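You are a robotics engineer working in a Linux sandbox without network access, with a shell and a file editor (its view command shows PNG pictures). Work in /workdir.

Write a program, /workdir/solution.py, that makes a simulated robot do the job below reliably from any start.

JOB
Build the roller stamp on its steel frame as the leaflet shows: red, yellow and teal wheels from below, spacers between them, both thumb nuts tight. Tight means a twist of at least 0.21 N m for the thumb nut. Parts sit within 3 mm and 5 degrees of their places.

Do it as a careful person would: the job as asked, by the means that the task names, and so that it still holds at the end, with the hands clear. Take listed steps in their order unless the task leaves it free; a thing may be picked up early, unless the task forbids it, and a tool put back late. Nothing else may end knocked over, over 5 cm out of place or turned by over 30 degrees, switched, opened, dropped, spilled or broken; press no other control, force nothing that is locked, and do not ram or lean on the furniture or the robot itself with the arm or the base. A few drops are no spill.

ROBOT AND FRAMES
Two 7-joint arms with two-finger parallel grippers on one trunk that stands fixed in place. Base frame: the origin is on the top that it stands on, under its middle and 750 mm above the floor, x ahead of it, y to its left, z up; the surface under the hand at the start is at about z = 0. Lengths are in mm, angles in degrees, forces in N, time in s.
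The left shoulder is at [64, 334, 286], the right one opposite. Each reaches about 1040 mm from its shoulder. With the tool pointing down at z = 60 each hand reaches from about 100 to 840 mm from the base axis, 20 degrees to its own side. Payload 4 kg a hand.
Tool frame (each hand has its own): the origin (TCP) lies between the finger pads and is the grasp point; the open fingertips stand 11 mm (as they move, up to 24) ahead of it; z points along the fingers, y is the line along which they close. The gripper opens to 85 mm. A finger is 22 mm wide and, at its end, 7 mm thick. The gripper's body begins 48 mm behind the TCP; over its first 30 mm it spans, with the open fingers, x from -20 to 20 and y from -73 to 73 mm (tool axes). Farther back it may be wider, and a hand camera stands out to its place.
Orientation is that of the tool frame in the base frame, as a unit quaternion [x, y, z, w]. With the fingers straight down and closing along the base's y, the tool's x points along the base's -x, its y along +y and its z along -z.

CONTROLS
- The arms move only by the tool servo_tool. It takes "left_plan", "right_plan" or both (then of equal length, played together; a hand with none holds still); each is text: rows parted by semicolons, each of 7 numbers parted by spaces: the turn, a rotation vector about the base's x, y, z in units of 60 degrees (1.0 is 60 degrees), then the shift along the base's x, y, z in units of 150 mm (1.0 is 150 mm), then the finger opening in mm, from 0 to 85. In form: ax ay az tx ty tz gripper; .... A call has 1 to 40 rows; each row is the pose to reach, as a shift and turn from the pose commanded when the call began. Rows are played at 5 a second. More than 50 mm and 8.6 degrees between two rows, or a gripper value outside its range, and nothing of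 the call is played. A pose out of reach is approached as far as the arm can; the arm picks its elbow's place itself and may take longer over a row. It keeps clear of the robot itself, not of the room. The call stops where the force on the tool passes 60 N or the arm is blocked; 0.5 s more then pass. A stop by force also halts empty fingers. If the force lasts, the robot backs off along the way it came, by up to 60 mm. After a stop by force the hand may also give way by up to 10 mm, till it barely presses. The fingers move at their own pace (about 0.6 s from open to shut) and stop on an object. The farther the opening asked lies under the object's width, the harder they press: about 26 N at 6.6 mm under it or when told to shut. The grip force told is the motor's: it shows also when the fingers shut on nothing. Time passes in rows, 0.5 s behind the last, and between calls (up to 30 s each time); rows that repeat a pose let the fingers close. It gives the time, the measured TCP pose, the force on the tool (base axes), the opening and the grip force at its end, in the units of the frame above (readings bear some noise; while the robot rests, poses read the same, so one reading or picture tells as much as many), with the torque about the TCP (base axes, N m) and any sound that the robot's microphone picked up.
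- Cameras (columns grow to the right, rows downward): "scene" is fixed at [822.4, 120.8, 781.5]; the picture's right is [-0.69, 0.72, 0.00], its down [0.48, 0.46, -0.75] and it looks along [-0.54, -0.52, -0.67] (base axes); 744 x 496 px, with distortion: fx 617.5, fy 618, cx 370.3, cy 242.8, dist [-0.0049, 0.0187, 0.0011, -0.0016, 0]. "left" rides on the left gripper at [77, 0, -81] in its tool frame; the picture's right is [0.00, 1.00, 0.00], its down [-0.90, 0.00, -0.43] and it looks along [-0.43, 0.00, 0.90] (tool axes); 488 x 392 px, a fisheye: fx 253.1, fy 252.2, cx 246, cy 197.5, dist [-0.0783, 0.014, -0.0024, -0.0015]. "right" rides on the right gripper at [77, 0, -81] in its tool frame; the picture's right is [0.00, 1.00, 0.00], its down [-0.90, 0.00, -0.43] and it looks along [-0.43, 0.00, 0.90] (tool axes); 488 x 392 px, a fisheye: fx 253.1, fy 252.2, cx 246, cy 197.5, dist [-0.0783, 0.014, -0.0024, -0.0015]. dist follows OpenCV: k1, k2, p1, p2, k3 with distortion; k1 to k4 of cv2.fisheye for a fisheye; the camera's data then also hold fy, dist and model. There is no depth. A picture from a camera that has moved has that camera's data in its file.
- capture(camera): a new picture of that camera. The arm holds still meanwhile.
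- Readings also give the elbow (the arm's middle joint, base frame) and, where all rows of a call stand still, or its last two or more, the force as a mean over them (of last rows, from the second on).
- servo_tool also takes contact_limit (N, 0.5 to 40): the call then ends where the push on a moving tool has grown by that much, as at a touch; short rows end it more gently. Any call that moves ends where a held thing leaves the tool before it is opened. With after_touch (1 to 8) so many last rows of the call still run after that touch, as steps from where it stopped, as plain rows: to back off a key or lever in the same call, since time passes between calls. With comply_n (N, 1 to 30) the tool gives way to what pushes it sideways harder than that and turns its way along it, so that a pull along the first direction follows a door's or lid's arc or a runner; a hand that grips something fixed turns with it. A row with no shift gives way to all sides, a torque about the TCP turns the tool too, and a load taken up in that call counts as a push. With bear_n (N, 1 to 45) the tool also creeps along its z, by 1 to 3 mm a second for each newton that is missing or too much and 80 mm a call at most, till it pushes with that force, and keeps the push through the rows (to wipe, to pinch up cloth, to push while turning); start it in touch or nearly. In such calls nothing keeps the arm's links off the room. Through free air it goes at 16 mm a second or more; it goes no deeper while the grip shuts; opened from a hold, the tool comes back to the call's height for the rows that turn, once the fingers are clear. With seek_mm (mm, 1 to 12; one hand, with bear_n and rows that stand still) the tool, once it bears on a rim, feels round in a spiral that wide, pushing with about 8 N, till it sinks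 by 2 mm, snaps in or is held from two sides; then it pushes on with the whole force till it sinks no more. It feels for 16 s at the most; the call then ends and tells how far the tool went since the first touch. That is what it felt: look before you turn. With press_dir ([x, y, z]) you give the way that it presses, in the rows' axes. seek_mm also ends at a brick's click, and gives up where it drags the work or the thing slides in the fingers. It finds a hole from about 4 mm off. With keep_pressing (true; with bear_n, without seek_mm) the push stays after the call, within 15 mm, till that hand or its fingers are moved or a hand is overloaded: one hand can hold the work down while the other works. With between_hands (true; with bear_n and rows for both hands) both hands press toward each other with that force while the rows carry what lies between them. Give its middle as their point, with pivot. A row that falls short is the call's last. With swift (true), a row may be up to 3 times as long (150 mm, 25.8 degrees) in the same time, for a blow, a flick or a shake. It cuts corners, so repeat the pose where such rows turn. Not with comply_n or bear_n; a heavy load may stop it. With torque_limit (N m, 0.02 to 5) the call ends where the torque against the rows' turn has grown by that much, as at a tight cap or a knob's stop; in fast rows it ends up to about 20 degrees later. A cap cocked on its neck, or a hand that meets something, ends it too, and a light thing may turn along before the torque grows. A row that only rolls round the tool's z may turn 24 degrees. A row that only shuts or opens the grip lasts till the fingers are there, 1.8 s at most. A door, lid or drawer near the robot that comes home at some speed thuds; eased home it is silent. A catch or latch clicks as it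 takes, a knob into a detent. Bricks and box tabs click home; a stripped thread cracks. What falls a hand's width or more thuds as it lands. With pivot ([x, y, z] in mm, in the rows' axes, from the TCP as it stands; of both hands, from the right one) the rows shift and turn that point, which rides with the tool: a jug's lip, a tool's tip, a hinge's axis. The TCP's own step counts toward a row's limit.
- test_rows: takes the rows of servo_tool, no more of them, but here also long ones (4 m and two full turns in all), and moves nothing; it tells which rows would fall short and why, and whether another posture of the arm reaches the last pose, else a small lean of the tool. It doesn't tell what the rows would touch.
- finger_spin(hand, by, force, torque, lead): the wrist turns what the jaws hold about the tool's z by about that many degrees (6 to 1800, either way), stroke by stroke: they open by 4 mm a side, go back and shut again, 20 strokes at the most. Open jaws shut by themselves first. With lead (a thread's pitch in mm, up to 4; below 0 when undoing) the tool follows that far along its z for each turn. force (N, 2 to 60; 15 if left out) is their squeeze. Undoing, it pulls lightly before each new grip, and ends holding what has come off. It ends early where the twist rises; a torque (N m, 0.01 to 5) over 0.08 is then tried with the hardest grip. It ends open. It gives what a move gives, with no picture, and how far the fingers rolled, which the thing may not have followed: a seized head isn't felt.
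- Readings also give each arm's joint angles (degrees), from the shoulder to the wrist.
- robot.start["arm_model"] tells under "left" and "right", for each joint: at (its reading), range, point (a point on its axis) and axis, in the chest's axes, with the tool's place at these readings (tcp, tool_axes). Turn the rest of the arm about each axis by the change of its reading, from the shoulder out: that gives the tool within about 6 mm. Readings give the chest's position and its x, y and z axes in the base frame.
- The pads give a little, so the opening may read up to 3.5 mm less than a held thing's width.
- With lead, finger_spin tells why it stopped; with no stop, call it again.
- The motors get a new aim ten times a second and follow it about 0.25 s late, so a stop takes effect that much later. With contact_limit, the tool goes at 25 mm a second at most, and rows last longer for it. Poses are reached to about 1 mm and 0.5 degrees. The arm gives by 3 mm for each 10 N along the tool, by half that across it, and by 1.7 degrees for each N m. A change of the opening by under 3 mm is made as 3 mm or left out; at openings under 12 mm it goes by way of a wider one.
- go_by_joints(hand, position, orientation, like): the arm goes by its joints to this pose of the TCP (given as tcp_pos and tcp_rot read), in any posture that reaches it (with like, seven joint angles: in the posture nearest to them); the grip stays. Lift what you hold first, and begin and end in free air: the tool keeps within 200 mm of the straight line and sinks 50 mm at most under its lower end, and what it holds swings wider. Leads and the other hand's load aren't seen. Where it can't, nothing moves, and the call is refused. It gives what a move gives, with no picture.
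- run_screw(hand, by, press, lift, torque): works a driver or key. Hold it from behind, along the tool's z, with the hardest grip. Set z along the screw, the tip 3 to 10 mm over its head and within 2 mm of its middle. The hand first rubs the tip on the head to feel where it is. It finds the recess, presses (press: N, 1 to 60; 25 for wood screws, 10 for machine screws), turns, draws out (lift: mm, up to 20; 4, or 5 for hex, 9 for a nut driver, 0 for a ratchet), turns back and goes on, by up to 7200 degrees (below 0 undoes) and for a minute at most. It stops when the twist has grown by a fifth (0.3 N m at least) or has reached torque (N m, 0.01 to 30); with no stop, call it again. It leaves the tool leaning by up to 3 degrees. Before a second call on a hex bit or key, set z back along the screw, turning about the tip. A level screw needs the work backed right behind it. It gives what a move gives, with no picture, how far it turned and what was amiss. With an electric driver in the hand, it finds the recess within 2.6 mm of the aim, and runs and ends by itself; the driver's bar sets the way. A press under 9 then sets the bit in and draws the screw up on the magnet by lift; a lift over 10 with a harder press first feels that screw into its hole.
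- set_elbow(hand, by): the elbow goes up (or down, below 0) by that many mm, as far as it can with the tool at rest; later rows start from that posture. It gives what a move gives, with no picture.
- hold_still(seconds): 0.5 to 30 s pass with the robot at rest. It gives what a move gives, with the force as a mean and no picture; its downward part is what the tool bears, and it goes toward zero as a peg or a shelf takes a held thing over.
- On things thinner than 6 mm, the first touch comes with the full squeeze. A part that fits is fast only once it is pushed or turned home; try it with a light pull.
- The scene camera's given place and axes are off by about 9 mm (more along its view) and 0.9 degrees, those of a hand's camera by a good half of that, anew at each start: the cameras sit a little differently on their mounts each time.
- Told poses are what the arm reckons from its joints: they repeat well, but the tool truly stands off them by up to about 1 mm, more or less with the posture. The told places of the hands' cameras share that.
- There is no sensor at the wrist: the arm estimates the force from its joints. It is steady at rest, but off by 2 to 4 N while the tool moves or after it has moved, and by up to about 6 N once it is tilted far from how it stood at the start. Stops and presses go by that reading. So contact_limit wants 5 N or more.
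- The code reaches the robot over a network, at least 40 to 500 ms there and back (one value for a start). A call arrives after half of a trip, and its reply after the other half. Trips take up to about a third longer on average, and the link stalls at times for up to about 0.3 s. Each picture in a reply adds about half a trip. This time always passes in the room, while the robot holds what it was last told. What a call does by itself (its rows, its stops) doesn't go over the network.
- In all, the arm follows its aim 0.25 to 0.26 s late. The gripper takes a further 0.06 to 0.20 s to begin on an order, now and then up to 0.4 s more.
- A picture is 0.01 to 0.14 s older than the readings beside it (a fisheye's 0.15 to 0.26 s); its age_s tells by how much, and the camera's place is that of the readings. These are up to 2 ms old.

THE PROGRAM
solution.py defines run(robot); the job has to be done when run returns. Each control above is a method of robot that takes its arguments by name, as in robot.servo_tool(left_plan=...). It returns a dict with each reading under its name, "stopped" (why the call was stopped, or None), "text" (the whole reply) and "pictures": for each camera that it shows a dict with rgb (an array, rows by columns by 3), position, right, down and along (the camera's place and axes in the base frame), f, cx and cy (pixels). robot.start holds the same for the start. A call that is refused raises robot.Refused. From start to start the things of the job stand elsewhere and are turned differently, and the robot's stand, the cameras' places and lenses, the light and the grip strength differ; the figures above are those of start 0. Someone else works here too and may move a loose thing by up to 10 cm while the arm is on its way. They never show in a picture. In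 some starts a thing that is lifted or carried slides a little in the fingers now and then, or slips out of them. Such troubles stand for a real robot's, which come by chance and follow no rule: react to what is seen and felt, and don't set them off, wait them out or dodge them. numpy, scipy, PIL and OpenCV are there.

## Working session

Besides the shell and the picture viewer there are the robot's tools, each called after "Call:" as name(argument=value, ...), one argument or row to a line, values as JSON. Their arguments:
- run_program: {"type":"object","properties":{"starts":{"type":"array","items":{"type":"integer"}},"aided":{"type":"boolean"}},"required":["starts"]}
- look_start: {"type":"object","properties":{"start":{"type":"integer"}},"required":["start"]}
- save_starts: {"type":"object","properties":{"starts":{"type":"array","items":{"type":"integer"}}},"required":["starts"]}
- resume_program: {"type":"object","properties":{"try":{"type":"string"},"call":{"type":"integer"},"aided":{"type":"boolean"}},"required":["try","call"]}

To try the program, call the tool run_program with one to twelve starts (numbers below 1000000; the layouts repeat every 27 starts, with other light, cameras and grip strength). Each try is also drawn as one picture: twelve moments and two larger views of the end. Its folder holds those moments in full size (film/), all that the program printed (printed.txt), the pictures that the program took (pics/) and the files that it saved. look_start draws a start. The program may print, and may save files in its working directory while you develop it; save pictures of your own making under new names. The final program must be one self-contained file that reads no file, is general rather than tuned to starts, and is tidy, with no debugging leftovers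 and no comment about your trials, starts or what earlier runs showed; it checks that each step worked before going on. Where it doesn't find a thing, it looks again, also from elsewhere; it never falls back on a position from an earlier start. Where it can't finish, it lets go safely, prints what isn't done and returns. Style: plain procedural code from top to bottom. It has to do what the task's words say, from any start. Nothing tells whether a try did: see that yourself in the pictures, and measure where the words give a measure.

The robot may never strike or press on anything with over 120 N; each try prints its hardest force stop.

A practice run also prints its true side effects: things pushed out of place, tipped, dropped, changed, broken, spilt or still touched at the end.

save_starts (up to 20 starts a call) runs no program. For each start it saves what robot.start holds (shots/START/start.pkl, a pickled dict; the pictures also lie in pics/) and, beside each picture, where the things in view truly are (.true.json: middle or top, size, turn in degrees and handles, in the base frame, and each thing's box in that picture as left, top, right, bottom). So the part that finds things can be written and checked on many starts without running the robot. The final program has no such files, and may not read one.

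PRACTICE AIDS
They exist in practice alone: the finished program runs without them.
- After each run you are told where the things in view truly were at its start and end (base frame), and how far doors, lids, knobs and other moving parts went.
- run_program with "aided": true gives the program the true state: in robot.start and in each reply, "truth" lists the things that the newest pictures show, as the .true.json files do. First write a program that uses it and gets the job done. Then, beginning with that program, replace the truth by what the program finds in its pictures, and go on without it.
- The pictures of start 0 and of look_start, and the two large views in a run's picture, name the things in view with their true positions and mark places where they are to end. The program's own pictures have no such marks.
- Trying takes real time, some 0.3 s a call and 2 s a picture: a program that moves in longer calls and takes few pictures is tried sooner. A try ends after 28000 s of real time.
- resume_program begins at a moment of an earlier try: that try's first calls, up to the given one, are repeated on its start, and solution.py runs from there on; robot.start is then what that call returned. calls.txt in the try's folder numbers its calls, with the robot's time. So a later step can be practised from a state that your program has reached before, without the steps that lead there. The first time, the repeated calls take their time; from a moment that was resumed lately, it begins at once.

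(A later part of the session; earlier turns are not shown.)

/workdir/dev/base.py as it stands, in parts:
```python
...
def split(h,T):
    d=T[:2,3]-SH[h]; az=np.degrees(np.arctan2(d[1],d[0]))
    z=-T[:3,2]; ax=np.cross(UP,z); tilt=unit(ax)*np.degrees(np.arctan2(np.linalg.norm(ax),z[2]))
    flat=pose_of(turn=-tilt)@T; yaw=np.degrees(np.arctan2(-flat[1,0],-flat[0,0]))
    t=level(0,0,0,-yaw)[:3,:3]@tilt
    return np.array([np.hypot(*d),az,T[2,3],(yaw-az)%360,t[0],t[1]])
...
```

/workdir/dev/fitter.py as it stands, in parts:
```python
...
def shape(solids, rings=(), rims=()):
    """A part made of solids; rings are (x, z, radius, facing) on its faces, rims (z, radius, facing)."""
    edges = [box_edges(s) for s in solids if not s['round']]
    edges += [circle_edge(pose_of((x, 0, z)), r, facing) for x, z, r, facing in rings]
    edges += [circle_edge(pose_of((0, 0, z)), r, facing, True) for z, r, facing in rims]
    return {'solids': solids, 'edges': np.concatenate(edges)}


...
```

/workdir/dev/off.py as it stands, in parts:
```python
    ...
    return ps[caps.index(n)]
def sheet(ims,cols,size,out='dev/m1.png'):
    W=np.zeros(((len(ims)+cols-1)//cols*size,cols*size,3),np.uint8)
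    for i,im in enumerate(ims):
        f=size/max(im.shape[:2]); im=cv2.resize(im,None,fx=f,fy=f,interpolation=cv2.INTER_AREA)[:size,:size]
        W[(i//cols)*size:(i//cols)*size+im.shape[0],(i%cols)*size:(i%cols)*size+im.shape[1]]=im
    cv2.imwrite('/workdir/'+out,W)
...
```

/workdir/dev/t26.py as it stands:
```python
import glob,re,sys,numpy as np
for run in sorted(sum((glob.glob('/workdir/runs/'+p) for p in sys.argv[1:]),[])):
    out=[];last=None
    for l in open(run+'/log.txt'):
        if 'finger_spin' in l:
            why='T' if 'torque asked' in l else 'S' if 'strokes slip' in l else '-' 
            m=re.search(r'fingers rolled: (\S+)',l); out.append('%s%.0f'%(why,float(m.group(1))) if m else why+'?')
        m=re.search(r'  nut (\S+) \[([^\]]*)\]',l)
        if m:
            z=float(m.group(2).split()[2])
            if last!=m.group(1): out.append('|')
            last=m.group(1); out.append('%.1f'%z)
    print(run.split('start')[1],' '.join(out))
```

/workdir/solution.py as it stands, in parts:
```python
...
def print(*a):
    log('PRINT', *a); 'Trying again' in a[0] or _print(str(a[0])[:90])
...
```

```bash
cd /workdir; dev/ev $(cd runs; ls -d 059_start*); python3 dev/t26.py '059*' | tail -30; for r in 059_start159 059_start1094; do grep "finger_spin" runs/$r/log.txt | sed -e "s/  */ /g; s/\. finger_spin right //; s/'force': 17, 'lead': 1.25, //; s/Q \[[^]]*\]//; s/the twist at the wrist rose to//; s/post.*//; s/F \[[^]]*\]//" | cut -c1-170 | tail -7 ; done
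```

```text
1094 | 23:SURVEY []; 42:put frameL; 44:slid frameL 3.3/2.4/4°; 101:slid spacerR -1.6/-0.0/-0°; real 1612 cpu 72
1106 | 23:SURVEY []; 40:put frameR; 293:slid plateR -0.1/4.0/5°(nutR); real 1471 cpu 76
154 | 23:SURVEY []; 42:put frameL; 44:slid frameL 6.9/7.9/10°; 198:slid tealR 0.1/3.4/-2°; real 1410 cpu 72
157 | 23:SURVEY []; 40:put frameL; 133:slid yellowR -0.3/5.8/-0°(plateL); 315:slid plateR 1.3/3.4/-2°; real 1413 cpu 82
159 | 23:SURVEY [](frameL); 68:SURVEY [](frameL); 111:SURVEY []; 129:put frameL; 131:slid frameL 13.5/10.3/19°; 288:slid tealR -1.1/4.1/-1°(handleR); real 1744 cpu 102
160 | 23:SURVEY []; 40:put handleR; 63:put frameL; real 1393 cpu 76
1094 | 80.1 -1030 77.1 -1030 73.4 T167 72.6 | 80.2 -1030 75.9 -1030 72.4 T235 72.4 | 72.8 -400 72.8 T1 72.9 | 72.4 T361 72.6
1106 | 80.0 -1030 76.9 -1030 73.4 T161 72.3 | 79.9 -1030 76.5 -1030 72.8 T211 72.7 | 72.7 T31 72.8 | 72.2 T32 72.1
154 | 79.8 -1030 75.4 -1030 72.6 T161 72.7 | 80.2 -1030 77.0 -1030 73.6 T186 73.6 | 72.4 T31 72.5 | 73.1 T348 72.8
157 | 80.2 -1030 77.4 -1030 74.1 T161 72.1 | 80.3 -1030 77.3 -1030 73.3 S115 73.4 T69 73.3 | 72.8 T32 73.2 | 72.8 T21 72.9
159 | 80.2 -1030 76.9 -1030 73.2 T186 71.9 | 80.1 -1030 76.1 -1030 72.6 T205 72.4 | 72.5 -400 72.6 T349 72.0 | 72.3 T32 72.3
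160 | 80.4 -1030 77.3 -1030 73.4 T186 72.3 | 80.2 -1030 77.1 -1030 73.7 T219 73.4 | 72.3 T2 72.1 | 73.4 T2 73.3
 537 1010 {'by': 400, 'torque': 0.36} [327.9, -292.3, 93.4]  w 42.4   the torque asked for fingers rolled: 186.0 | strokes: 3
 552 1048 {'by': 1800, 'torque': 0.36} [322.6, -404.5, 94.7]  w 42.0  fingers rolled: 1030.0 | strokes: 6
 567 1138 {'by': 1800, 'torque': 0.36} [323.0, -404.2, 92.6]  w 42.0  fingers rolled: 1030.0 | strokes: 6
 580 1226 {'by': 400, 'torque': 0.36} [321.3, -404.2, 89.7]  w 42.4   the torque asked for fingers rolled: 205.0 | strokes: 4
 595 1275 {'by': 400, 'torque': 0.36} [325.2, -292.8, 90.4]  w 44.8  fingers rolled: 400.0 | strokes: 4
 609 1330 {'by': 400, 'torque': 0.31} [324.2, -290.2, 89.9]  w 44.8   the torque asked for fingers rolled: 349.0 | strokes: 5
 622 1386 {'by': 400, 'torque': 0.31} [311.4, -402.3, 91.8]  w 45.2   the torque asked for fingers rolled: 32.0 | strokes: 2
 407 754 {'by': 400, 'torque': 0.36} [330.1, -285.1, 92.8]  w 42.8   the torque asked for fingers rolled: 167.0 | strokes: 3
 422 790 {'by': 1800, 'torque': 0.36} [324.2, -397.2, 97.1]  w 44.8  fingers rolled: 1030.0 | strokes: 6
 437 881 {'by': 1800, 'torque': 0.36} [323.4, -396.8, 90.3]  w 44.5  fingers rolled: 1030.0 | strokes: 6
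 452 970 {'by': 400, 'torque': 0.36} [323.4, -397.0, 89.9]  w 45.2   the torque asked for fingers rolled: 235.0 | strokes: 4
 468 1022 {'by': 400, 'torque': 0.36} [328.3, -285.0, 93.0]  w 43.2  fingers rolled: 400.0 | strokes: 6
 482 1086 {'by': 400, 'torque': 0.31} [327.9, -284.9, 92.4]  w 42.5   the torque asked for fingers rolled: 1.0 | strokes: 2
 494 1110 {'by': 400, 'torque': 0.31} [316.1, -396.6, 92.2]  w 44.8   the torque asked for fingers rolled: 361.0 | strokes: 6
```

```bash
cd /workdir; mkdir -p dev/old/parts_059; cp parts/*.py dev/old/parts_059/; sed -n 1,30p parts/1_geo.py; grep -n "#" parts/*.py | grep -v "# -----" | sed 's/.*#/#/' ; dev/mk final; grep -n -i "open(\|pickle\|truth\|debug\|start [0-9]\|trial run\|TODO\|import " solution.py; python3 - <<'E'
import ast,re
src=open('/workdir/solution.py').read(); t=ast.parse(src)
names=[n.name for n in t.body if isinstance(n,(ast.FunctionDef,ast.ClassDef))]+[x.id for n in t.body if isinstance(n,ast.Assign) for tt in n.targets for x in ast.walk(tt) if isinstance(x,ast.Name)]
print('unused:',[n for n in set(names) if len(re.findall(r'\b%s\b'%n,src))<2], len(src.split('\n')))
E
```

```text
"""Builds the roller stamp: red, yellow and teal wheels with spacers between them on the axle, the ink
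roller, the handle, the cheek plate and two thumb nuts. Lengths are in mm and angles in degrees."""
from collections import Counter
from contextlib import suppress
from functools import lru_cache
from itertools import takewhile

import cv2
import numpy as np
from scipy.ndimage import binary_fill_holes
from scipy.spatial.transform import Rotation

UP = np.array([0.0, 0.0, 1.0])


# ---------------------------------------------------------------- poses, as 4 x 4 matrices

def pose_of(place=(0, 0, 0), turn=(0, 0, 0)):
    pose = np.eye(4)
    pose[:3, :3] = cv2.Rodrigues(np.radians(np.array(turn, float)))[0]
    pose[:3, 3] = place
    return pose


def level(x, y, z, yaw=0.0):
    return pose_of((x, y, z), (0, 0, yaw))


def shifted(pose, by):
    moved = pose.copy()
# places of the posts along the frame
# The leaflet's steps: the part, its middle along and above the frame, and the top of the post that it meets first.
# the middle of a nut that is screwed down
# of the nuts' thread
# N m to ask for on a nut: the next one whenever the fingers slip on it
# against the brightness around
# the farthest that a wrist is taken from its shoulder
# in the tool's axes
# the leaflet
# where the left hand would meet the right upper arm
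# the part of the table that both hands can look over
# how each camera sits off its told place
# on red, green and blue, against each camera's colour cast
# all that is known to lie on the table: kind and pose of each
# the wooden boards under them
# the steps whose parts are on the frame and count as a part of it
# how far a part may be off when it rests flat,
# when it may lean on something,
# when it is somewhere along its post,
# and when it may hang on one post by its end
# the quality from which a part counts as seen
# upside down, a nut slides past the thread
# one view can't tell a nut's side
# the height from which hands and loads pass over all that lies as it should
# long loads travel this much higher, as they may tilt in the fingers
# the robot, its newest reply and view, the height for passing over things, and the building site
# leans of the hand
# the corner itself has to be near the line
# on the built-in handle, in the frame's axes
# across the built-in cheek plate
# what has to be free around the frame, in its axes
# or else the table rights a tilted part
# the plate hides the frame from above
3:from collections import Counter
4:from contextlib import suppress
5:from functools import lru_cache
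6:from itertools import takewhile
8:import cv2
9:import numpy as np
10:from scipy.ndimage import binary_fill_holes
11:from scipy.spatial.transform import Rotation
unused: ['run'] 1875
```

```bash
cd /workdir; sed -n '/^def measure_grip/,/^def lookouts/p' parts/7_job.py; sed -n '/^def play/,/^def set_fingers/p' parts/5_move.py
```

```text
def measure_grip(hand, view, trusting=True):
    """Checks how the held part sits between the fingers, where it may have slid; tells whether it was seen."""
    part, tool = HANDS[hand]['held'], tool_of(hand)
    axes = tool[:3, :3]
    firm = fitted(part, [view], (6, 1, 0, 0, 0, 0), (4, 2.5, 1.3), axes=axes)
    if trusting and offset_of(firm['pose'], part['pose'])[0] < 1.4 and firm['match'] > 0.6 * part['match']:
        HANDS[hand]['grip'] = inverse((firm['pose'] + part['pose']) / 2) @ tool
        return True
    pads = tool @ pose_of((0, 0, finger_reach(width_of(hand)) - 6))
    in_pads = inverse(pads) @ part['pose']

    def refit(trial, reaches):
        trial = fitted(trial, [view], (6, 1, 6, 0, 9, 0), reaches, (part,), axes)
        slide = offset_of(trial['pose'] @ inverse(in_pads), raised(pads, -4.5))[0]
        return dict(trial, quality=trial['quality'] * np.interp(slide, (6, 14), (1, 0)))

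    poses = [raised(pads @ pose_of((x, 0, 0), (0, pitch, 0)) @ in_pads, -drop)
             for x, drop, pitch in grid((-2, 2), (0, 4, 8), (-20, -10, 0, 10, 20))]
    slid = refit(best_of([refit(dict(part, pose=pose), (5, 3)) for pose in poses]), (3, 2, 1.3))
    seen = slid if slid['quality'] > 1.2 * firm['quality'] else firm
    if seen['quality'] > 0.7 * SURE:
        part.update(seen)
        HANDS[hand]['grip'] = inverse(seen['pose']) @ tool
    return seen['quality'] > 0.7 * SURE


def put_down(hand, goal):
    """Sets the held part on the table or a board."""
    part, tool = HANDS[hand]['held'], goal @ HANDS[hand]['grip']
    swing(hand, tool)
    view = look(hand)
    measure_grip(hand, view)
    if notice_moves(part, [masked(view, solids_of(part))]):
        raise Trouble(f"something has been moved near the place for the {part['kind']}")
    if ease_of(hand, aloft(goal @ HANDS[hand]['grip'], bulk_of(hand))) > 0:     # or else the table rights a tilted part
        tool = goal @ HANDS[hand]['grip']
        swing(hand, tool)
    feel_to(hand, raised(tool, -1), 14)
    let_go(hand)
    part.update(pose=goal, flat=True)
    views = [look(hand)]
    rise(hand)
    if not follow(part, views + [look(hand)]):
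        raise Trouble(f"the {part['kind']} did not stay where it was put")


def lookouts(hand, tool, frame):
def play(hand, poses, **limit):
    """Runs a hand through the poses, and tells whether a touch ended that early where a limit is given."""
    state = HANDS[hand]
    for first in range(0, len(poses), 24):
        leg = [drawn_in(hand, pose) for pose in poses[first:first + 24]]
        stopped = control('servo_tool', **plan_of(hand, leg), **limit)
        if state['held'] is not None and ('left the tool' in (stopped or '') or width_of(hand) < 3):
            forget(state['held'])
            state['held'] = None
            raise Trouble('a part slipped out of the fingers')
        if stopped and limit:
            return True
        if stopped:
            raise Trouble(f'the {hand} arm was stopped')
    shift, turn = offset_of(tool_of(hand), poses[-1])
    short = shift > 6 or turn > 4
    if short and not limit:
        state['shunned'].append(poses[-1])
        raise Trouble(f'the {hand} arm fell short of its aim')
    return short


def set_fingers(hand, opening):
```

Call:
run_program(
  starts=[165,166,167,168,169,170,171,172,173,174,175,176],
)

```text
start 165: the program ran to its end; ended at 1235 s after 614 calls; force stops 0; side effects: none; picture: runs/060_start165/film.png
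truly, at the start (base frame, mm): roller frame middle [223.0, -334.0, 39.0], turned 114.0 degrees; red pattern wheel middle [216.0, -521.0, 14.0], turned -9.0 degrees; yellow pattern wheel middle [127.0, -627.0, 14.0], turned -3.0 degrees; teal pattern wheel middle [227.0, -640.0, 14.0], turned 11.0 degrees; spacer middle [315.0, -630.0, 13.0], turned -84.0 degrees; spacer middle [309.0, -568.0, 13.0], turned -84.0 degrees; ink roller middle [303.0, -501.0, 35.0], turned -84.0 degrees; roller handle middle [241.0, -164.0, 35.0], turned 78.0 degrees; cheek plate middle [149.0, -107.0, 20.0], turned 87.0 degrees; thumb nut middle [315.0, -155.0, 15.0], turned -93.0 degrees; thumb nut middle [318.0, -75.0, 15.0], turned -93.0 degrees; wheel board middle [221.0, -571.0, 4.0], turned 96.0 degrees; blue pattern wheel middle [129.0, -530.0, 14.0], turned 16.0 degrees; handle board middle [229.0, -110.0, 9.0], turned 87.0 degrees
truly, at the end (base frame, mm): roller frame middle [326.0, -341.0, 39.0], turned 90.0 degrees; red pattern wheel middle [326.0, -395.0, 11.0], turned -68.0 degrees; yellow pattern wheel middle [327.0, -395.0, 32.0], turned -178.0 degrees; teal pattern wheel middle [326.0, -395.0, 53.0], turned -140.0 degrees; ink roller middle [326.0, -355.0, 32.0], turned 51.0 degrees; roller handle middle [324.0, -259.0, 32.0], turned 91.0 degrees; cheek plate middle [326.0, -341.0, 62.0], turned 90.0 degrees; thumb nut middle [326.0, -283.0, 73.0], turned 134.0 degrees; thumb nut middle [326.0, -395.0, 72.0], turned -92.0 degrees; wheel board middle [221.0, -571.0, 4.0], turned 96.0 degrees; blue pattern wheel middle [129.0, -530.0, 14.0], turned 16.0 degrees; napkin middle [159.0, 188.0, 20.0], its own corners [[187.0, 268.0, 0.0], [286.0, 162.0, 0.0], [122.0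, 57.0, 0.0], [19.0, 144.0, 0.0]], 36% lying open; leaflet middle [-142.0, -627.0, 133.0], turned 80.0 degrees
Trying again: a part slipped out of the fingers
Trying again: a part slipped out of the fingers
The roller stamp is built and both thumb nuts are tight.

start 166: the program ran to its end; ended at 1056 s after 484 calls; force stops 0; side effects: none; picture: runs/060_start166/film.png
truly, at the start (base frame, mm): roller frame middle [160.0, -346.0, 39.0], turned 87.0 degrees; red pattern wheel middle [229.0, -588.0, 14.0], turned 1.0 degrees; yellow pattern wheel middle [164.0, -690.0, 14.0], turned 123.0 degrees; teal pattern wheel middle [257.0, -684.0, 14.0], turned 26.0 degrees; spacer middle [338.0, -661.0, 13.0], turned 75.0 degrees; spacer middle [329.0, -618.0, 13.0], turned -74.0 degrees; ink roller middle [317.0, -563.0, 35.0], turned 141.0 degrees; roller handle middle [260.0, -118.0, 35.0], turned 74.0 degrees; cheek plate middle [179.0, -94.0, 20.0], turned 74.0 degrees; thumb nut middle [329.0, -179.0, 15.0], turned -106.0 degrees; thumb nut middle [351.0, -102.0, 15.0], turned -106.0 degrees; wheel board middle [243.0, -636.0, 4.0], turned 106.0 degrees; blue pattern wheel middle [144.0, -613.0, 14.0], turned 26.0 degrees; leaflet middle [-127.0, -693.0, 133.0], turned 98.0 degrees; handle board middle [255.0, -116.0, 9.0], turned 74.0 degrees
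truly, at the end (base frame, mm): roller frame middle [323.0, -372.0, 39.0], turned 90.0 degrees; red pattern wheel middle [324.0, -426.0, 11.0], turned -89.0 degrees; yellow pattern wheel middle [324.0, -426.0, 32.0], turned -132.0 degrees; teal pattern wheel middle [323.0, -426.0, 53.0], turned 58.0 degrees; roller handle middle [323.0, -291.0, 32.0], turned 91.0 degrees; cheek plate middle [324.0, -373.0, 62.0], turned 90.0 degrees; thumb nut middle [323.0, -314.0, 73.0], turned 144.0 degrees; thumb nut middle [323.0, -426.0, 72.0], turned -74.0 degrees; wheel board middle [243.0, -636.0, 4.0], turned 106.0 degrees; blue pattern wheel middle [144.0, -613.0, 14.0], turned 26.0 degrees; napkin middle [159.0, 188.0, 20.0], its own corners [[187.0, 268.0, 0.0], [286.0, 162.0, 0.0], [122.0, 57.0, 0.0], [19.0, 144.0, 0.0]], 36% lying open; leaflet middle [-127.0, -693.0, 133.0], turned 98.0 degrees
The roller stamp is built and both thumb nuts are tight.

start 167: the program ran to its end; ended at 1068 s after 507 calls; force stops 0; side effects: none; picture: runs/060_start167/film.png
truly, at the start (base frame, mm): roller frame middle [180.0, -341.0, 39.0], turned 59.0 degrees; red pattern wheel middle [258.0, -515.0, 14.0], turned 157.0 degrees; yellow pattern wheel middle [156.0, -602.0, 14.0], turned 57.0 degrees; teal pattern wheel middle [244.0, -606.0, 14.0], turned 7.0 degrees; spacer middle [331.0, -629.0, 13.0], turned -93.0 degrees; spacer middle [347.0, -573.0, 13.0], turned -157.0 degrees; ink roller middle [342.0, -524.0, 35.0], turned 170.0 degrees; roller handle middle [337.0, -209.0, 27.0], turned -1.0 degrees; cheek plate middle [185.0, -77.0, 20.0], turned 92.0 degrees; thumb nut middle [354.0, -112.0, 15.0], turned -88.0 degrees; thumb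 nut middle [362.0, -25.0, 15.0], turned -84.0 degrees; wheel board middle [246.0, -556.0, 4.0], turned 87.0 degrees; blue pattern wheel middle [161.0, -502.0, 14.0], turned 7.0 degrees; handle board middle [265.0, -75.0, 9.0], turned 92.0 degrees
truly, at the end (base frame, mm): roller frame middle [323.0, -342.0, 39.0], turned 89.0 degrees; red pattern wheel middle [321.0, -396.0, 11.0], turned -161.0 degrees; yellow pattern wheel middle [321.0, -396.0, 32.0], turned 86.0 degrees; teal pattern wheel middle [321.0, -396.0, 53.0], turned 95.0 degrees; ink roller middle [322.0, -356.0, 32.0], turned -42.0 degrees; roller handle middle [325.0, -261.0, 32.0], turned 89.0 degrees; cheek plate middle [323.0, -343.0, 62.0], turned 88.0 degrees; thumb nut middle [324.0, -284.0, 73.0], turned -28.0 degrees; thumb nut middle [322.0, -396.0, 72.0], turned -71.0 degrees; wheel board middle [246.0, -556.0, 4.0], turned 87.0 degrees; blue pattern wheel middle [161.0, -502.0, 14.0], turned 7.0 degrees; leaflet middle [-70.0, -671.0, 133.0], turned 83.0 degrees; napkin middle [159.0, 188.0, 20.0], its own corners [[187.0, 268.0, 0.0], [286.0, 162.0, 0.0], [122.0, 57.0, 0.0], [19.0, 144.0, 0.0]], 36% lying open
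The roller stamp is built and both thumb nuts are tight.

start 168: the program ran to its end; ended at 1172 s after 567 calls; force stops 0; side effects: none; picture: runs/060_start168/film.png
truly, at the start (base frame, mm): roller frame middle [181.0, -350.0, 39.0], turned 70.0 degrees; red pattern wheel middle [246.0, -533.0, 14.0], turned 0.0 degrees; yellow pattern wheel middle [186.0, -652.0, 14.0], turned 75.0 degrees; teal pattern wheel middle [271.0, -630.0, 14.0], turned 25.0 degrees; spacer middle [361.0, -625.0, 13.0], turned -75.0 degrees; spacer middle [331.0, -574.0, 13.0], turned -102.0 degrees; ink roller middle [328.0, -499.0, 35.0], turned -75.0 degrees; roller handle middle [253.0, -212.0, 27.0], turned -6.0 degrees; cheek plate middle [159.0, -76.0, 20.0], turned 88.0 degrees; thumb nut middle [309.0, -111.0, 15.0], turned -91.0 degrees; thumb nut middle [328.0, -41.0, 15.0], turned -92.0 degrees; wheel board middle [258.0, -581.0, 4.0], turned 105.0 degrees; blue pattern wheel middle [161.0, -555.0, 14.0], turned 25.0 degrees; handle board middle [239.0, -78.0, 9.0], turned 88.0 degrees; leaflet middle [-154.0, -609.0, 133.0], turned 88.0 degrees
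truly, at the end (base frame, mm): roller frame middle [325.0, -342.0, 39.0], turned 90.0 degrees; red pattern wheel middle [325.0, -396.0, 11.0], turned -105.0 degrees; yellow pattern wheel middle [325.0, -396.0, 32.0], turned 150.0 degrees; teal pattern wheel middle [325.0, -396.0, 53.0], turned -109.0 degrees; ink roller middle [326.0, -356.0, 32.0], turned 69.0 degrees; roller handle middle [323.0, -261.0, 32.0], turned 92.0 degrees; cheek plate middle [325.0, -342.0, 62.0], turned 90.0 degrees; thumb nut middle [325.0, -284.0, 73.0], turned -44.0 degrees; thumb nut middle [325.0, -396.0, 72.0], turned 98.0 degrees; ink dauber middle [367.0, 430.0, 26.0], turned -90.0 degrees; square printing block middle [300.0, 425.0, 23.0], turned -86.0 degrees; violet fabric ink bottle middle [230.0, 428.0, 31.0], turned 80.0 degrees; wheel board middle [258.0, -581.0, 4.0], turned 105.0 degrees; blue pattern wheel middle [161.0, -555.0, 14.0], turned 25.0 degrees; napkin middle [159.0, 188.0, 20.0], its own corners [[187.0, 268.0, 0.0], [286.0, 162.0, 0.0], [122.0, 57.0, 0.0], [19.0, 144.0, 0.0]], 36% lying open
Trying again: a part slipped out of the fingers
The roller stamp is built and both thumb nuts are tight.

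start 169: the program ran to its end; ended at 1118 s after 524 calls; force stops 0; side effects: none; picture: runs/060_start169/film.png
truly, at the start (base frame, mm): roller frame middle [177.0, -355.0, 39.0], turned 109.0 degrees; red pattern wheel middle [220.0, -510.0, 14.0], turned -15.0 degrees; yellow pattern wheel middle [119.0, -622.0, 14.0], turned -162.0 degrees; teal pattern wheel middle [208.0, -605.0, 14.0], turned 159.0 degrees; spacer middle [309.0, -627.0, 13.0], turned -90.0 degrees; spacer middle [308.0, -565.0, 13.0], turned -90.0 degrees; ink roller middle [308.0, -497.0, 35.0], turned -90.0 degrees; roller handle middle [361.0, -200.0, 27.0], turned -97.0 degrees; cheek plate middle [142.0, -90.0, 20.0], turned 84.0 degrees; thumb nut middle [305.0, -137.0, 15.0], turned 4.0 degrees; thumb nut middle [313.0, -67.0, 15.0], turned -96.0 degrees; wheel board middle [220.0, -560.0, 4.0], turned 90.0 degrees; blue pattern wheel middle [132.0, -510.0, 14.0], turned 10.0 degrees; leaflet middle [-119.0, -580.0, 133.0], turned 87.0 degrees; handle board middle [222.0, -98.0, 9.0], turned 84.0 degrees
truly, at the end (base frame, mm): roller frame middle [326.0, -339.0, 39.0], turned 90.0 degrees; red pattern wheel middle [325.0, -393.0, 11.0], turned 46.0 degrees; yellow pattern wheel middle [326.0, -393.0, 32.0], turned -88.0 degrees; teal pattern wheel middle [326.0, -392.0, 53.0], turned -112.0 degrees; ink roller middle [326.0, -352.0, 32.0], turned 151.0 degrees; roller handle middle [325.0, -258.0, 32.0], turned 91.0 degrees; cheek plate middle [325.0, -340.0, 62.0], turned 90.0 degrees; thumb nut middle [326.0, -281.0, 73.0], turned -33.0 degrees; thumb nut middle [326.0, -393.0, 72.0], turned 142.0 degrees; ink dauber middle [367.0, 430.0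, 26.0], turned -90.0 degrees; square printing block middle [300.0, 425.0, 23.0], turned -86.0 degrees; violet fabric ink bottle middle [230.0, 428.0, 31.0], turned 80.0 degrees; wheel board middle [220.0, -560.0, 4.0], turned 90.0 degrees; blue pattern wheel middle [132.0, -510.0, 14.0], turned 10.0 degrees; napkin middle [159.0, 188.0, 20.0], its own corners [[187.0, 268.0, 0.0], [286.0, 162.0, 0.0], [122.0, 57.0, 0.0], [19.0, 144.0, 0.0]], 36% lying open; leaflet middle [-119.0, -580.0, 133.0], turned 87.0 degrees
The roller stamp is built and both thumb nuts are tight.

start 170: the program ran to its end; ended at 1086 s after 537 calls; force stops 0; side effects: none; picture: runs/060_start170/film.png
truly, at the start (base frame, mm): roller frame middle [195.0, -349.0, 39.0], turned 87.0 degrees; red pattern wheel middle [238.0, -550.0, 14.0], turned -6.0 degrees; yellow pattern wheel middle [166.0, -663.0, 14.0], turned 69.0 degrees; teal pattern wheel middle [253.0, -649.0, 14.0], turned 19.0 degrees; spacer middle [343.0, -653.0, 13.0], turned -81.0 degrees; spacer middle [333.0, -592.0, 13.0], turned -81.0 degrees; ink roller middle [316.0, -539.0, 35.0], turned 130.0 degrees; roller handle middle [81.0, -186.0, 14.0], turned -98.0 degrees; cheek plate middle [181.0, -81.0, 20.0], turned 84.0 degrees; thumb nut middle [335.0, -129.0, 15.0], turned -117.0 degrees; thumb nut middle [352.0, -59.0, 15.0], turned -96.0 degrees; wheel board middle [246.0, -600.0, 4.0], turned 99.0 degrees; blue pattern wheel middle [151.0, -564.0, 14.0], turned 19.0 degrees; handle board middle [260.0, -89.0, 9.0], turned 84.0 degrees; leaflet middle [-136.0, -622.0, 133.0], turned 80.0 degrees
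truly, at the end (base frame, mm): roller frame middle [321.0, -346.0, 39.0], turned 91.0 degrees; red pattern wheel middle [322.0, -400.0, 11.0], turned 41.0 degrees; yellow pattern wheel middle [322.0, -400.0, 32.0], turned 26.0 degrees; teal pattern wheel middle [321.0, -400.0, 53.0], turned 140.0 degrees; ink roller middle [321.0, -359.0, 32.0], turned -5.0 degrees; roller handle middle [319.0, -264.0, 32.0], turned 91.0 degrees; cheek plate middle [320.0, -346.0, 62.0], turned 91.0 degrees; thumb nut middle [320.0, -288.0, 73.0], turned 159.0 degrees; thumb nut middle [322.0, -400.0, 72.0], turned 159.0 degrees; wheel board middle [246.0, -600.0, 4.0], turned 99.0 degrees; blue pattern wheel middle [151.0, -564.0, 14.0], turned 19.0 degrees; napkin middle [159.0, 188.0, 20.0], its own corners [[187.0, 268.0, 0.0], [286.0, 162.0, 0.0], [122.0, 57.0, 0.0], [19.0, 144.0, 0.0]], 36% lying open; leaflet middle [-136.0, -622.0, 133.0], turned 80.0 degrees
The roller stamp is built and both thumb nuts are tight.

start 171: the program ran to its end; ended at 1017 s after 497 calls; force stops 0; side effects: none; picture: runs/060_start171/film.png
truly, at the start (base frame, mm): roller frame middle [179.0, -354.0, 39.0], turned 107.0 degrees; red pattern wheel middle [255.0, -575.0, 14.0], turned -38.0 degrees; yellow pattern wheel middle [134.0, -632.0, 14.0], turned 37.0 degrees; teal pattern wheel middle [215.0, -667.0, 14.0], turned -13.0 degrees; spacer middle [289.0, -718.0, 13.0], turned -113.0 degrees; spacer middle [313.0, -661.0, 13.0], turned -113.0 degrees; ink roller middle [340.0, -598.0, 35.0], turned -113.0 degrees; roller handle middle [261.0, -155.0, 35.0], turned -87.0 degrees; cheek plate middle [182.0, -88.0, 20.0], turned 79.0 degrees; thumb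 nut middle [339.0, -160.0, 15.0], turned -101.0 degrees; thumb nut middle [368.0, -94.0, 15.0], turned -19.0 degrees; leaflet middle [-68.0, -624.0, 133.0], turned 88.0 degrees; wheel board middle [235.0, -621.0, 4.0], turned 67.0 degrees; blue pattern wheel middle [174.0, -540.0, 14.0], turned -13.0 degrees; handle board middle [260.0, -103.0, 9.0], turned 79.0 degrees
truly, at the end (base frame, mm): roller frame middle [334.0, -350.0, 39.0], turned 90.0 degrees; red pattern wheel middle [333.0, -404.0, 11.0], turned 52.0 degrees; yellow pattern wheel middle [333.0, -403.0, 32.0], turned 112.0 degrees; teal pattern wheel middle [333.0, -403.0, 53.0], turned 47.0 degrees; ink roller middle [333.0, -363.0, 32.0], turned -9.0 degrees; roller handle middle [333.0, -268.0, 32.0], turned 91.0 degrees; cheek plate middle [334.0, -349.0, 62.0], turned 89.0 degrees; thumb nut middle [334.0, -292.0, 73.0], turned 101.0 degrees; thumb nut middle [333.0, -404.0, 72.0], turned -55.0 degrees; ink dauber middle [367.0, 430.0, 26.0], turned -90.0 degrees; square printing block middle [300.0, 425.0, 23.0], turned -86.0 degrees; wheel board middle [235.0, -621.0, 4.0], turned 67.0 degrees; violet fabric ink bottle middle [230.0, 428.0, 31.0], turned 80.0 degrees; blue pattern wheel middle [174.0, -540.0, 14.0], turned -13.0 degrees; round printing block middle [160.0, 430.0, 23.0], turned -90.0 degrees; leaflet middle [-68.0, -624.0, 133.0], turned 88.0 degrees
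The roller stamp is built and both thumb nuts are tight.

start 172: the program ran to its end; ended at 1459 s after 597 calls; force stops 0; side effects: none; picture: runs/060_start172/film.png
truly, at the start (base frame, mm): roller frame middle [216.0, -358.0, 39.0], turned 79.0 degrees; red pattern wheel middle [292.0, -513.0, 14.0], turned -48.0 degrees; yellow pattern wheel middle [190.0, -620.0, 14.0], turned 62.0 degrees; teal pattern wheel middle [278.0, -617.0, 14.0], turned 12.0 degrees; spacer middle [367.0, -631.0, 13.0], turned -88.0 degrees; spacer middle [364.0, -569.0, 13.0], turned -88.0 degrees; ink roller middle [361.0, -501.0, 35.0], turned -88.0 degrees; roller handle middle [235.0, -174.0, 35.0], turned 91.0 degrees; cheek plate middle [174.0, -120.0, 20.0], turned 90.0 degrees; thumb nut middle [361.0, -172.0, 15.0], turned -115.0 degrees; thumb nut middle [349.0, -95.0, 15.0], turned -162.0 degrees; leaflet middle [-66.0, -680.0, 133.0], turned 108.0 degrees; wheel board middle [276.0, -567.0, 4.0], turned 92.0 degrees; blue pattern wheel middle [186.0, -520.0, 14.0], turned 12.0 degrees; handle board middle [254.0, -121.0, 9.0], turned 90.0 degrees
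truly, at the end (base frame, mm): roller frame middle [322.0, -362.0, 39.0], turned 87.0 degrees; red pattern wheel middle [320.0, -416.0, 11.0], turned 12.0 degrees; yellow pattern wheel middle [320.0, -416.0, 32.0], turned 147.0 degrees; teal pattern wheel middle [319.0, -416.0, 53.0], turned 115.0 degrees; ink roller middle [322.0, -375.0, 32.0], turned 29.0 degrees; roller handle middle [325.0, -280.0, 32.0], turned 88.0 degrees; cheek plate middle [321.0, -362.0, 62.0], turned 87.0 degrees; thumb nut middle [324.0, -304.0, 73.0], turned 141.0 degrees; thumb nut middle [319.0, -416.0, 72.0], turned -137.0 degrees; ink dauber middle [367.0, 430.0, 26.0], turned -90.0 degrees; square printing block middle [300.0, 425.0, 23.0], turned -86.0 degrees; violet fabric ink bottle middle [230.0, 428.0, 31.0], turned 80.0 degrees; wheel board middle [276.0, -567.0, 4.0], turned 92.0 degrees; blue pattern wheel middle [186.0, -520.0, 14.0], turned 12.0 degrees; round printing block middle [160.0, 430.0, 23.0], turned -90.0 degrees; leaflet middle [-66.0, -680.0, 133.0], turned 108.0 degrees
Trying again: the right arm fell short of its aim
Trying again: a part slipped out of the fingers
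Trying again: a part slipped out of the fingers
Trying again: a part slipped out of the fingers
The roller stamp is built and both thumb nuts are tight.

start 173: the program ran to its end; ended at 1214 s after 517 calls; force stops 0; side effects: none; picture: runs/060_start173/film.png
truly, at the start (base frame, mm): roller frame middle [187.0, -309.0, 39.0], turned 62.0 degrees; red pattern wheel middle [261.0, -575.0, 14.0], turned -42.0 degrees; yellow pattern wheel middle [137.0, -623.0, 14.0], turned 33.0 degrees; teal pattern wheel middle [215.0, -664.0, 14.0], turned -17.0 degrees; spacer middle [265.0, -730.0, 13.0], turned 170.0 degrees; spacer middle [314.0, -665.0, 13.0], turned -117.0 degrees; ink roller middle [345.0, -605.0, 35.0], turned -117.0 degrees; roller handle middle [304.0, -226.0, 26.0], turned -70.0 degrees; cheek plate middle [182.0, -91.0, 20.0], turned 97.0 degrees; thumb nut middle [353.0, -111.0, 15.0], turned -83.0 degrees; thumb nut middle [344.0, -32.0, 15.0], turned -83.0 degrees; leaflet middle [-136.0, -687.0, 133.0], turned 90.0 degrees; wheel board middle [238.0, -619.0, 4.0], turned 63.0 degrees; blue pattern wheel middle [183.0, -535.0, 14.0], turned -17.0 degrees; handle board middle [261.0, -81.0, 9.0], turned 97.0 degrees
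truly, at the end (base frame, mm): roller frame middle [325.0, -340.0, 39.0], turned 90.0 degrees; red pattern wheel middle [326.0, -394.0, 11.0], turned 48.0 degrees; yellow pattern wheel middle [325.0, -394.0, 32.0], turned 136.0 degrees; teal pattern wheel middle [325.0, -394.0, 53.0], turned 42.0 degrees; ink roller middle [326.0, -354.0, 32.0], turned 68.0 degrees; roller handle middle [324.0, -260.0, 32.0], turned 91.0 degrees; cheek plate middle [325.0, -341.0, 62.0], turned 90.0 degrees; thumb nut middle [325.0, -282.0, 73.0], turned -64.0 degrees; thumb nut middle [325.0, -394.0, 72.0], turned -119.0 degrees; wheel board middle [238.0, -619.0, 4.0], turned 63.0 degrees; blue pattern wheel middle [183.0, -535.0, 14.0], turned -17.0 degrees; napkin middle [159.0, 188.0, 20.0], its own corners [[187.0, 268.0, 0.0], [286.0, 162.0, 0.0], [122.0, 57.0, 0.0], [19.0, 144.0, 0.0]], 36% lying open; leaflet middle [-136.0, -687.0, 133.0], turned 90.0 degrees
The roller stamp is built and both thumb nuts are tight.

start 174: the program ran to its end; ended at 1507 s after 759 calls; force stops 0; side effects: none; picture: runs/060_start174/film.png
truly, at the start (base frame, mm): roller frame middle [183.0, -345.0, 39.0], turned 81.0 degrees; red pattern wheel middle [265.0, -587.0, 14.0], turned -9.0 degrees; yellow pattern wheel middle [187.0, -695.0, 14.0], turned 66.0 degrees; teal pattern wheel middle [284.0, -698.0, 14.0], turned -166.0 degrees; spacer middle [359.0, -703.0, 13.0], turned -145.0 degrees; spacer middle [355.0, -652.0, 13.0], turned -140.0 degrees; ink roller middle [351.0, -567.0, 35.0], turned -84.0 degrees; roller handle middle [141.0, -232.0, 14.0], turned -175.0 degrees; cheek plate middle [160.0, -84.0, 20.0], turned 87.0 degrees; thumb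 nut middle [325.0, -132.0, 15.0], turned -93.0 degrees; thumb nut middle [324.0, -37.0, 15.0], turned 67.0 degrees; blue pattern wheel middle [177.0, -596.0, 14.0], turned 16.0 degrees; wheel board middle [270.0, -637.0, 4.0], turned 96.0 degrees; leaflet middle [-103.0, -670.0, 133.0], turned 89.0 degrees; handle board middle [239.0, -88.0, 9.0], turned 87.0 degrees
truly, at the end (base frame, mm): roller frame middle [324.0, -342.0, 39.0], turned 89.0 degrees; red pattern wheel middle [323.0, -396.0, 11.0], turned -99.0 degrees; yellow pattern wheel middle [323.0, -396.0, 32.0], turned 4.0 degrees; teal pattern wheel middle [323.0, -396.0, 53.0], turned 44.0 degrees; ink roller middle [324.0, -355.0, 32.0], turned 95.0 degrees; roller handle middle [325.0, -261.0, 32.0], turned 89.0 degrees; cheek plate middle [325.0, -342.0, 62.0], turned 89.0 degrees; thumb nut middle [324.0, -284.0, 73.0], turned -136.0 degrees; thumb nut middle [323.0, -396.0, 72.0], turned 10.0 degrees; wheel board middle [270.0, -637.0, 4.0], turned 96.0 degrees; violet fabric ink bottle middle [230.0, 428.0, 31.0], turned 80.0 degrees; blue pattern wheel middle [177.0, -596.0, 14.0], turned 16.0 degrees; round printing block middle [160.0, 430.0, 23.0], turned -90.0 degrees; green fabric ink bottle middle [92.0, 425.0, 31.0], turned 80.0 degrees; leaflet middle [-103.0, -670.0, 133.0], turned 89.0 degrees; napkin middle [159.0, 188.0, 20.0], its own corners [[187.0, 268.0, 0.0], [286.0, 162.0, 0.0], [122.0, 57.0, 0.0], [19.0, 144.0, 0.0]], 36% lying open
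Trying again: a part slipped out of the fingers
Trying again: the thumb nut does not go onto its post
The roller stamp is built and both thumb nuts are tight.

start 175: the program ran to its end; ended at 1193 s after 556 calls; force stops 0; side effects: none; picture: runs/060_start175/film.png
truly, at the start (base frame, mm): roller frame middle [197.0, -385.0, 39.0], turned 112.0 degrees; red pattern wheel middle [186.0, -549.0, 14.0], turned -12.0 degrees; yellow pattern wheel middle [105.0, -654.0, 14.0], turned 63.0 degrees; teal pattern wheel middle [193.0, -649.0, 14.0], turned 13.0 degrees; spacer middle [281.0, -661.0, 13.0], turned -87.0 degrees; spacer middle [288.0, -616.0, 13.0], turned -76.0 degrees; ink roller middle [274.0, -532.0, 35.0], turned -87.0 degrees; roller handle middle [94.0, -40.0, 27.0], turned 89.0 degrees; cheek plate middle [182.0, -138.0, 20.0], turned 99.0 degrees; thumb nut middle [354.0, -152.0, 15.0], turned -81.0 degrees; thumb nut middle [342.0, -73.0, 15.0], turned -81.0 degrees; wheel board middle [190.0, -599.0, 4.0], turned 93.0 degrees; blue pattern wheel middle [99.0, -554.0, 14.0], turned 13.0 degrees; leaflet middle [-179.0, -592.0, 133.0], turned 89.0 degrees; handle board middle [261.0, -126.0, 9.0], turned 99.0 degrees
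truly, at the end (base frame, mm): roller frame middle [323.0, -344.0, 39.0], turned 90.0 degrees; red pattern wheel middle [322.0, -398.0, 11.0], turned 34.0 degrees; yellow pattern wheel middle [322.0, -398.0, 32.0], turned 139.0 degrees; teal pattern wheel middle [322.0, -398.0, 53.0], turned 103.0 degrees; ink roller middle [322.0, -358.0, 32.0], turned 3.0 degrees; roller handle middle [324.0, -263.0, 32.0], turned 90.0 degrees; cheek plate middle [323.0, -344.0, 62.0], turned 89.0 degrees; thumb nut middle [323.0, -286.0, 73.0], turned -12.0 degrees; thumb nut middle [322.0, -398.0, 72.0], turned -54.0 degrees; ink dauber middle [367.0, 430.0, 26.0], turned -90.0 degrees; square printing block middle [300.0, 425.0, 23.0], turned -86.0 degrees; violet fabric ink bottle middle [230.0, 428.0, 31.0], turned 80.0 degrees; wheel board middle [190.0, -599.0, 4.0], turned 93.0 degrees; blue pattern wheel middle [99.0, -554.0, 14.0], turned 13.0 degrees; napkin middle [159.0, 188.0, 20.0], its own corners [[187.0, 268.0, 0.0], [286.0, 162.0, 0.0], [122.0, 57.0, 0.0], [19.0, 144.0, 0.0]], 36% lying open
The roller stamp is built and both thumb nuts are tight.

start 176: the program ran to its end; ended at 1166 s after 550 calls; force stops 0; side effects: none; picture: runs/060_start176/film.png
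truly, at the start (base frame, mm): roller frame middle [229.0, -320.0, 39.0], turned -33.0 degrees; red pattern wheel middle [229.0, -539.0, 14.0], turned -24.0 degrees; yellow pattern wheel middle [126.0, -623.0, 14.0], turned 51.0 degrees; teal pattern wheel middle [213.0, -637.0, 14.0], turned 1.0 degrees; spacer middle [297.0, -669.0, 13.0], turned -99.0 degrees; spacer middle [307.0, -608.0, 13.0], turned -99.0 degrees; ink roller middle [318.0, -541.0, 35.0], turned -99.0 degrees; roller handle middle [210.0, -159.0, 35.0], turned 57.0 degrees; cheek plate middle [119.0, -78.0, 20.0], turned 91.0 degrees; thumb nut middle [288.0, -115.0, 15.0], turned -89.0 degrees; thumb nut middle [287.0, -35.0, 15.0], turned -89.0 degrees; handle board middle [199.0, -77.0, 9.0], turned 91.0 degrees; wheel board middle [221.0, -588.0, 4.0], turned 81.0 degrees; blue pattern wheel middle [142.0, -524.0, 14.0], turned 1.0 degrees; leaflet middle [-122.0, -673.0, 133.0], turned 80.0 degrees; napkin middle [159.0, 188.0, 20.0], its own corners [[187.0, 268.0, 0.0], [286.0, 162.0, 0.0], [122.0, 57.0, 0.0], [19.0, 144.0, 0.0]], 36% lying open
truly, at the end (base frame, mm): roller frame middle [322.0, -343.0, 39.0], turned 87.0 degrees; red pattern wheel middle [319.0, -397.0, 11.0], turned 3.0 degrees; yellow pattern wheel middle [319.0, -397.0, 32.0], turned 152.0 degrees; teal pattern wheel middle [319.0, -396.0, 53.0], turned 133.0 degrees; ink roller middle [321.0, -357.0, 32.0], turned 138.0 degrees; roller handle middle [326.0, -262.0, 32.0], turned 88.0 degrees; cheek plate middle [322.0, -343.0, 62.0], turned 87.0 degrees; thumb nut middle [325.0, -285.0, 73.0], turned -36.0 degrees; thumb nut middle [319.0, -397.0, 72.0], turned -60.0 degrees; wheel board middle [221.0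, -588.0, 4.0], turned 81.0 degrees; blue pattern wheel middle [142.0, -524.0, 14.0], turned 1.0 degrees; napkin middle [159.0, 188.0, 20.0], its own corners [[187.0, 268.0, 0.0], [286.0, 162.0, 0.0], [122.0, 57.0, 0.0], [19.0, 144.0, 0.0]], 36% lying open; leaflet middle [-122.0, -673.0, 133.0], turned 80.0 degrees
Trying again: the spacer is not to be seen where it was
The roller stamp is built and both thumb nuts are tight.
```

View /workdir/runs/060_start166/film.png

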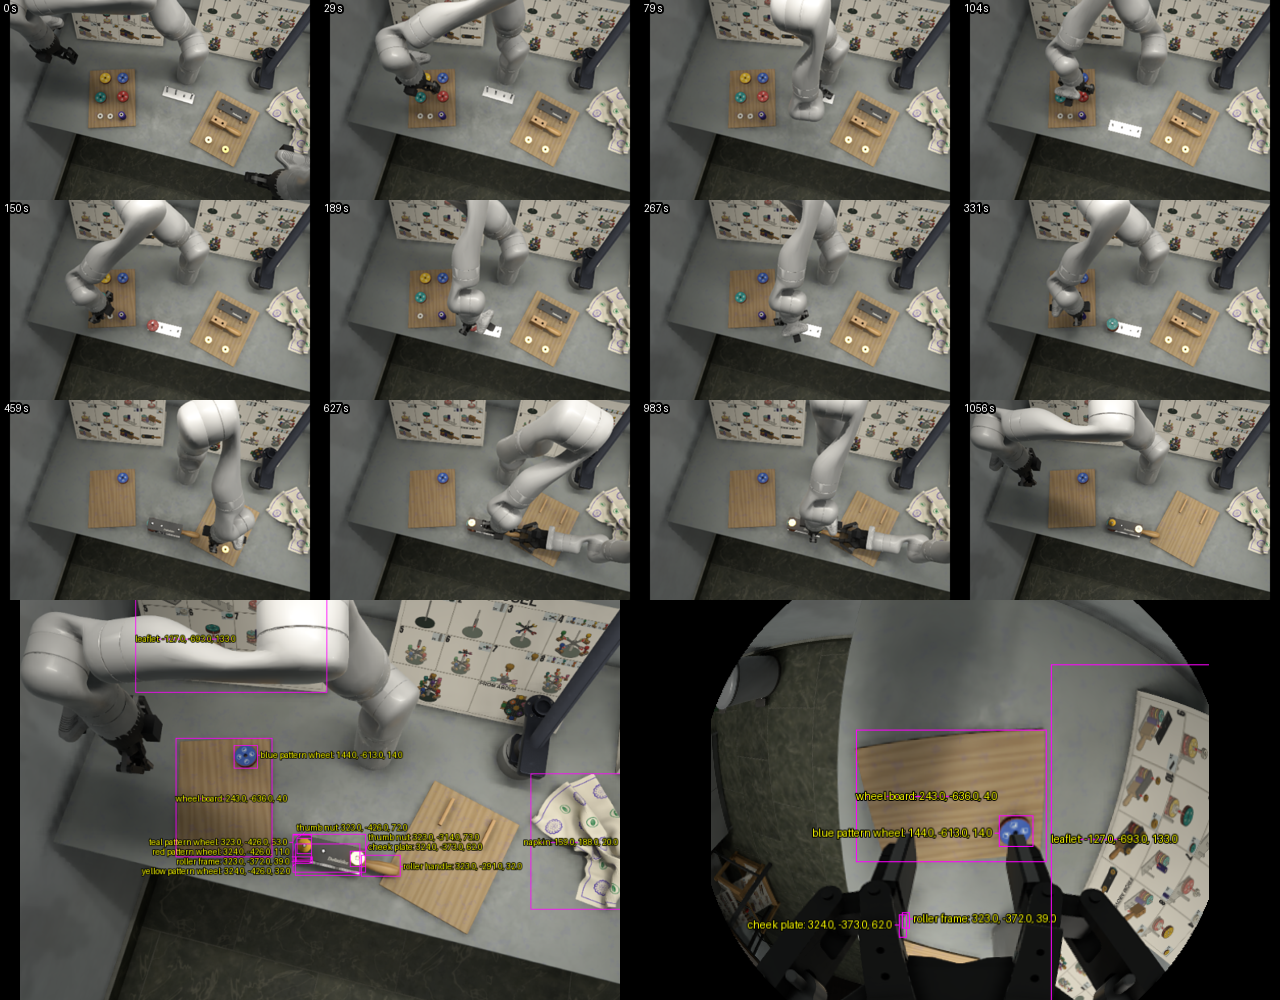

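```bash
cd /workdir; cat parts/*.py | cmp - solution.py && echo "solution.py = clean build"; cp solution.py dev/old/solution_060.py; ls runs/060_start166 runs/060_start166/film; cat runs/060_start*/printed.txt | sort | uniq -c; for d in runs/060_start*; do echo -n "$(grep -c finger_spin $d/calls.txt) "; done
```

```text
solution.py = clean build
runs/060_start166:
calls.txt
film
film.png
pics
printed.txt
solution.py

runs/060_start166/film:
00_0s.png
01_29s.png
02_79s.png
03_104s.png
04_150s.png
05_189s.png
06_267s.png
07_331s.png
08_459s.png
09_627s.png
10_983s.png
11_1056s.png
     12 The roller stamp is built and both thumb nuts are tight.
      7 Trying again: a part slipped out of the fingers
      1 Trying again: the right arm fell short of its aim
      1 Trying again: the spacer is not to be seen where it was
      1 Trying again: the thumb nut does not go onto its post
8 8 8 8 9 8 8 8 8 8 8 8 
```

```bash
cd /workdir; python3 - <<'E'
import glob,cv2,numpy as np
ims=[]
for d in sorted(glob.glob('runs/060_start*')):
    im=cv2.imread(sorted(glob.glob(d+'/film/*.png'))[-1]); h,w=im.shape[:2]
    c=cv2.resize(im[int(h*.25):int(h*.9),int(w*.18):int(w*.9)],(400,240),interpolation=cv2.INTER_AREA)
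    cv2.putText(c,d[-3:],(4,18),0,0.6,(0,255,255),2); ims.append(c)
W=np.vstack([np.hstack(ims[i:i+4]) for i in (0,4,8)])
ps=sorted([p for p in glob.glob('runs/060_start166/pics/*.png')],key=lambda p:int(p.split('/')[-1].split('_')[0]))
L=[p for p in ps if 'left' in p][-2:]; R=[p for p in ps if 'right' in p]
row=np.hstack([cv2.resize(cv2.imread(p),(400,320)) for p in L+[R[-32],R[-1]]])
cv2.imwrite('dev/m1.png',np.vstack([W,row]))
E
```

```text
(no output)
```

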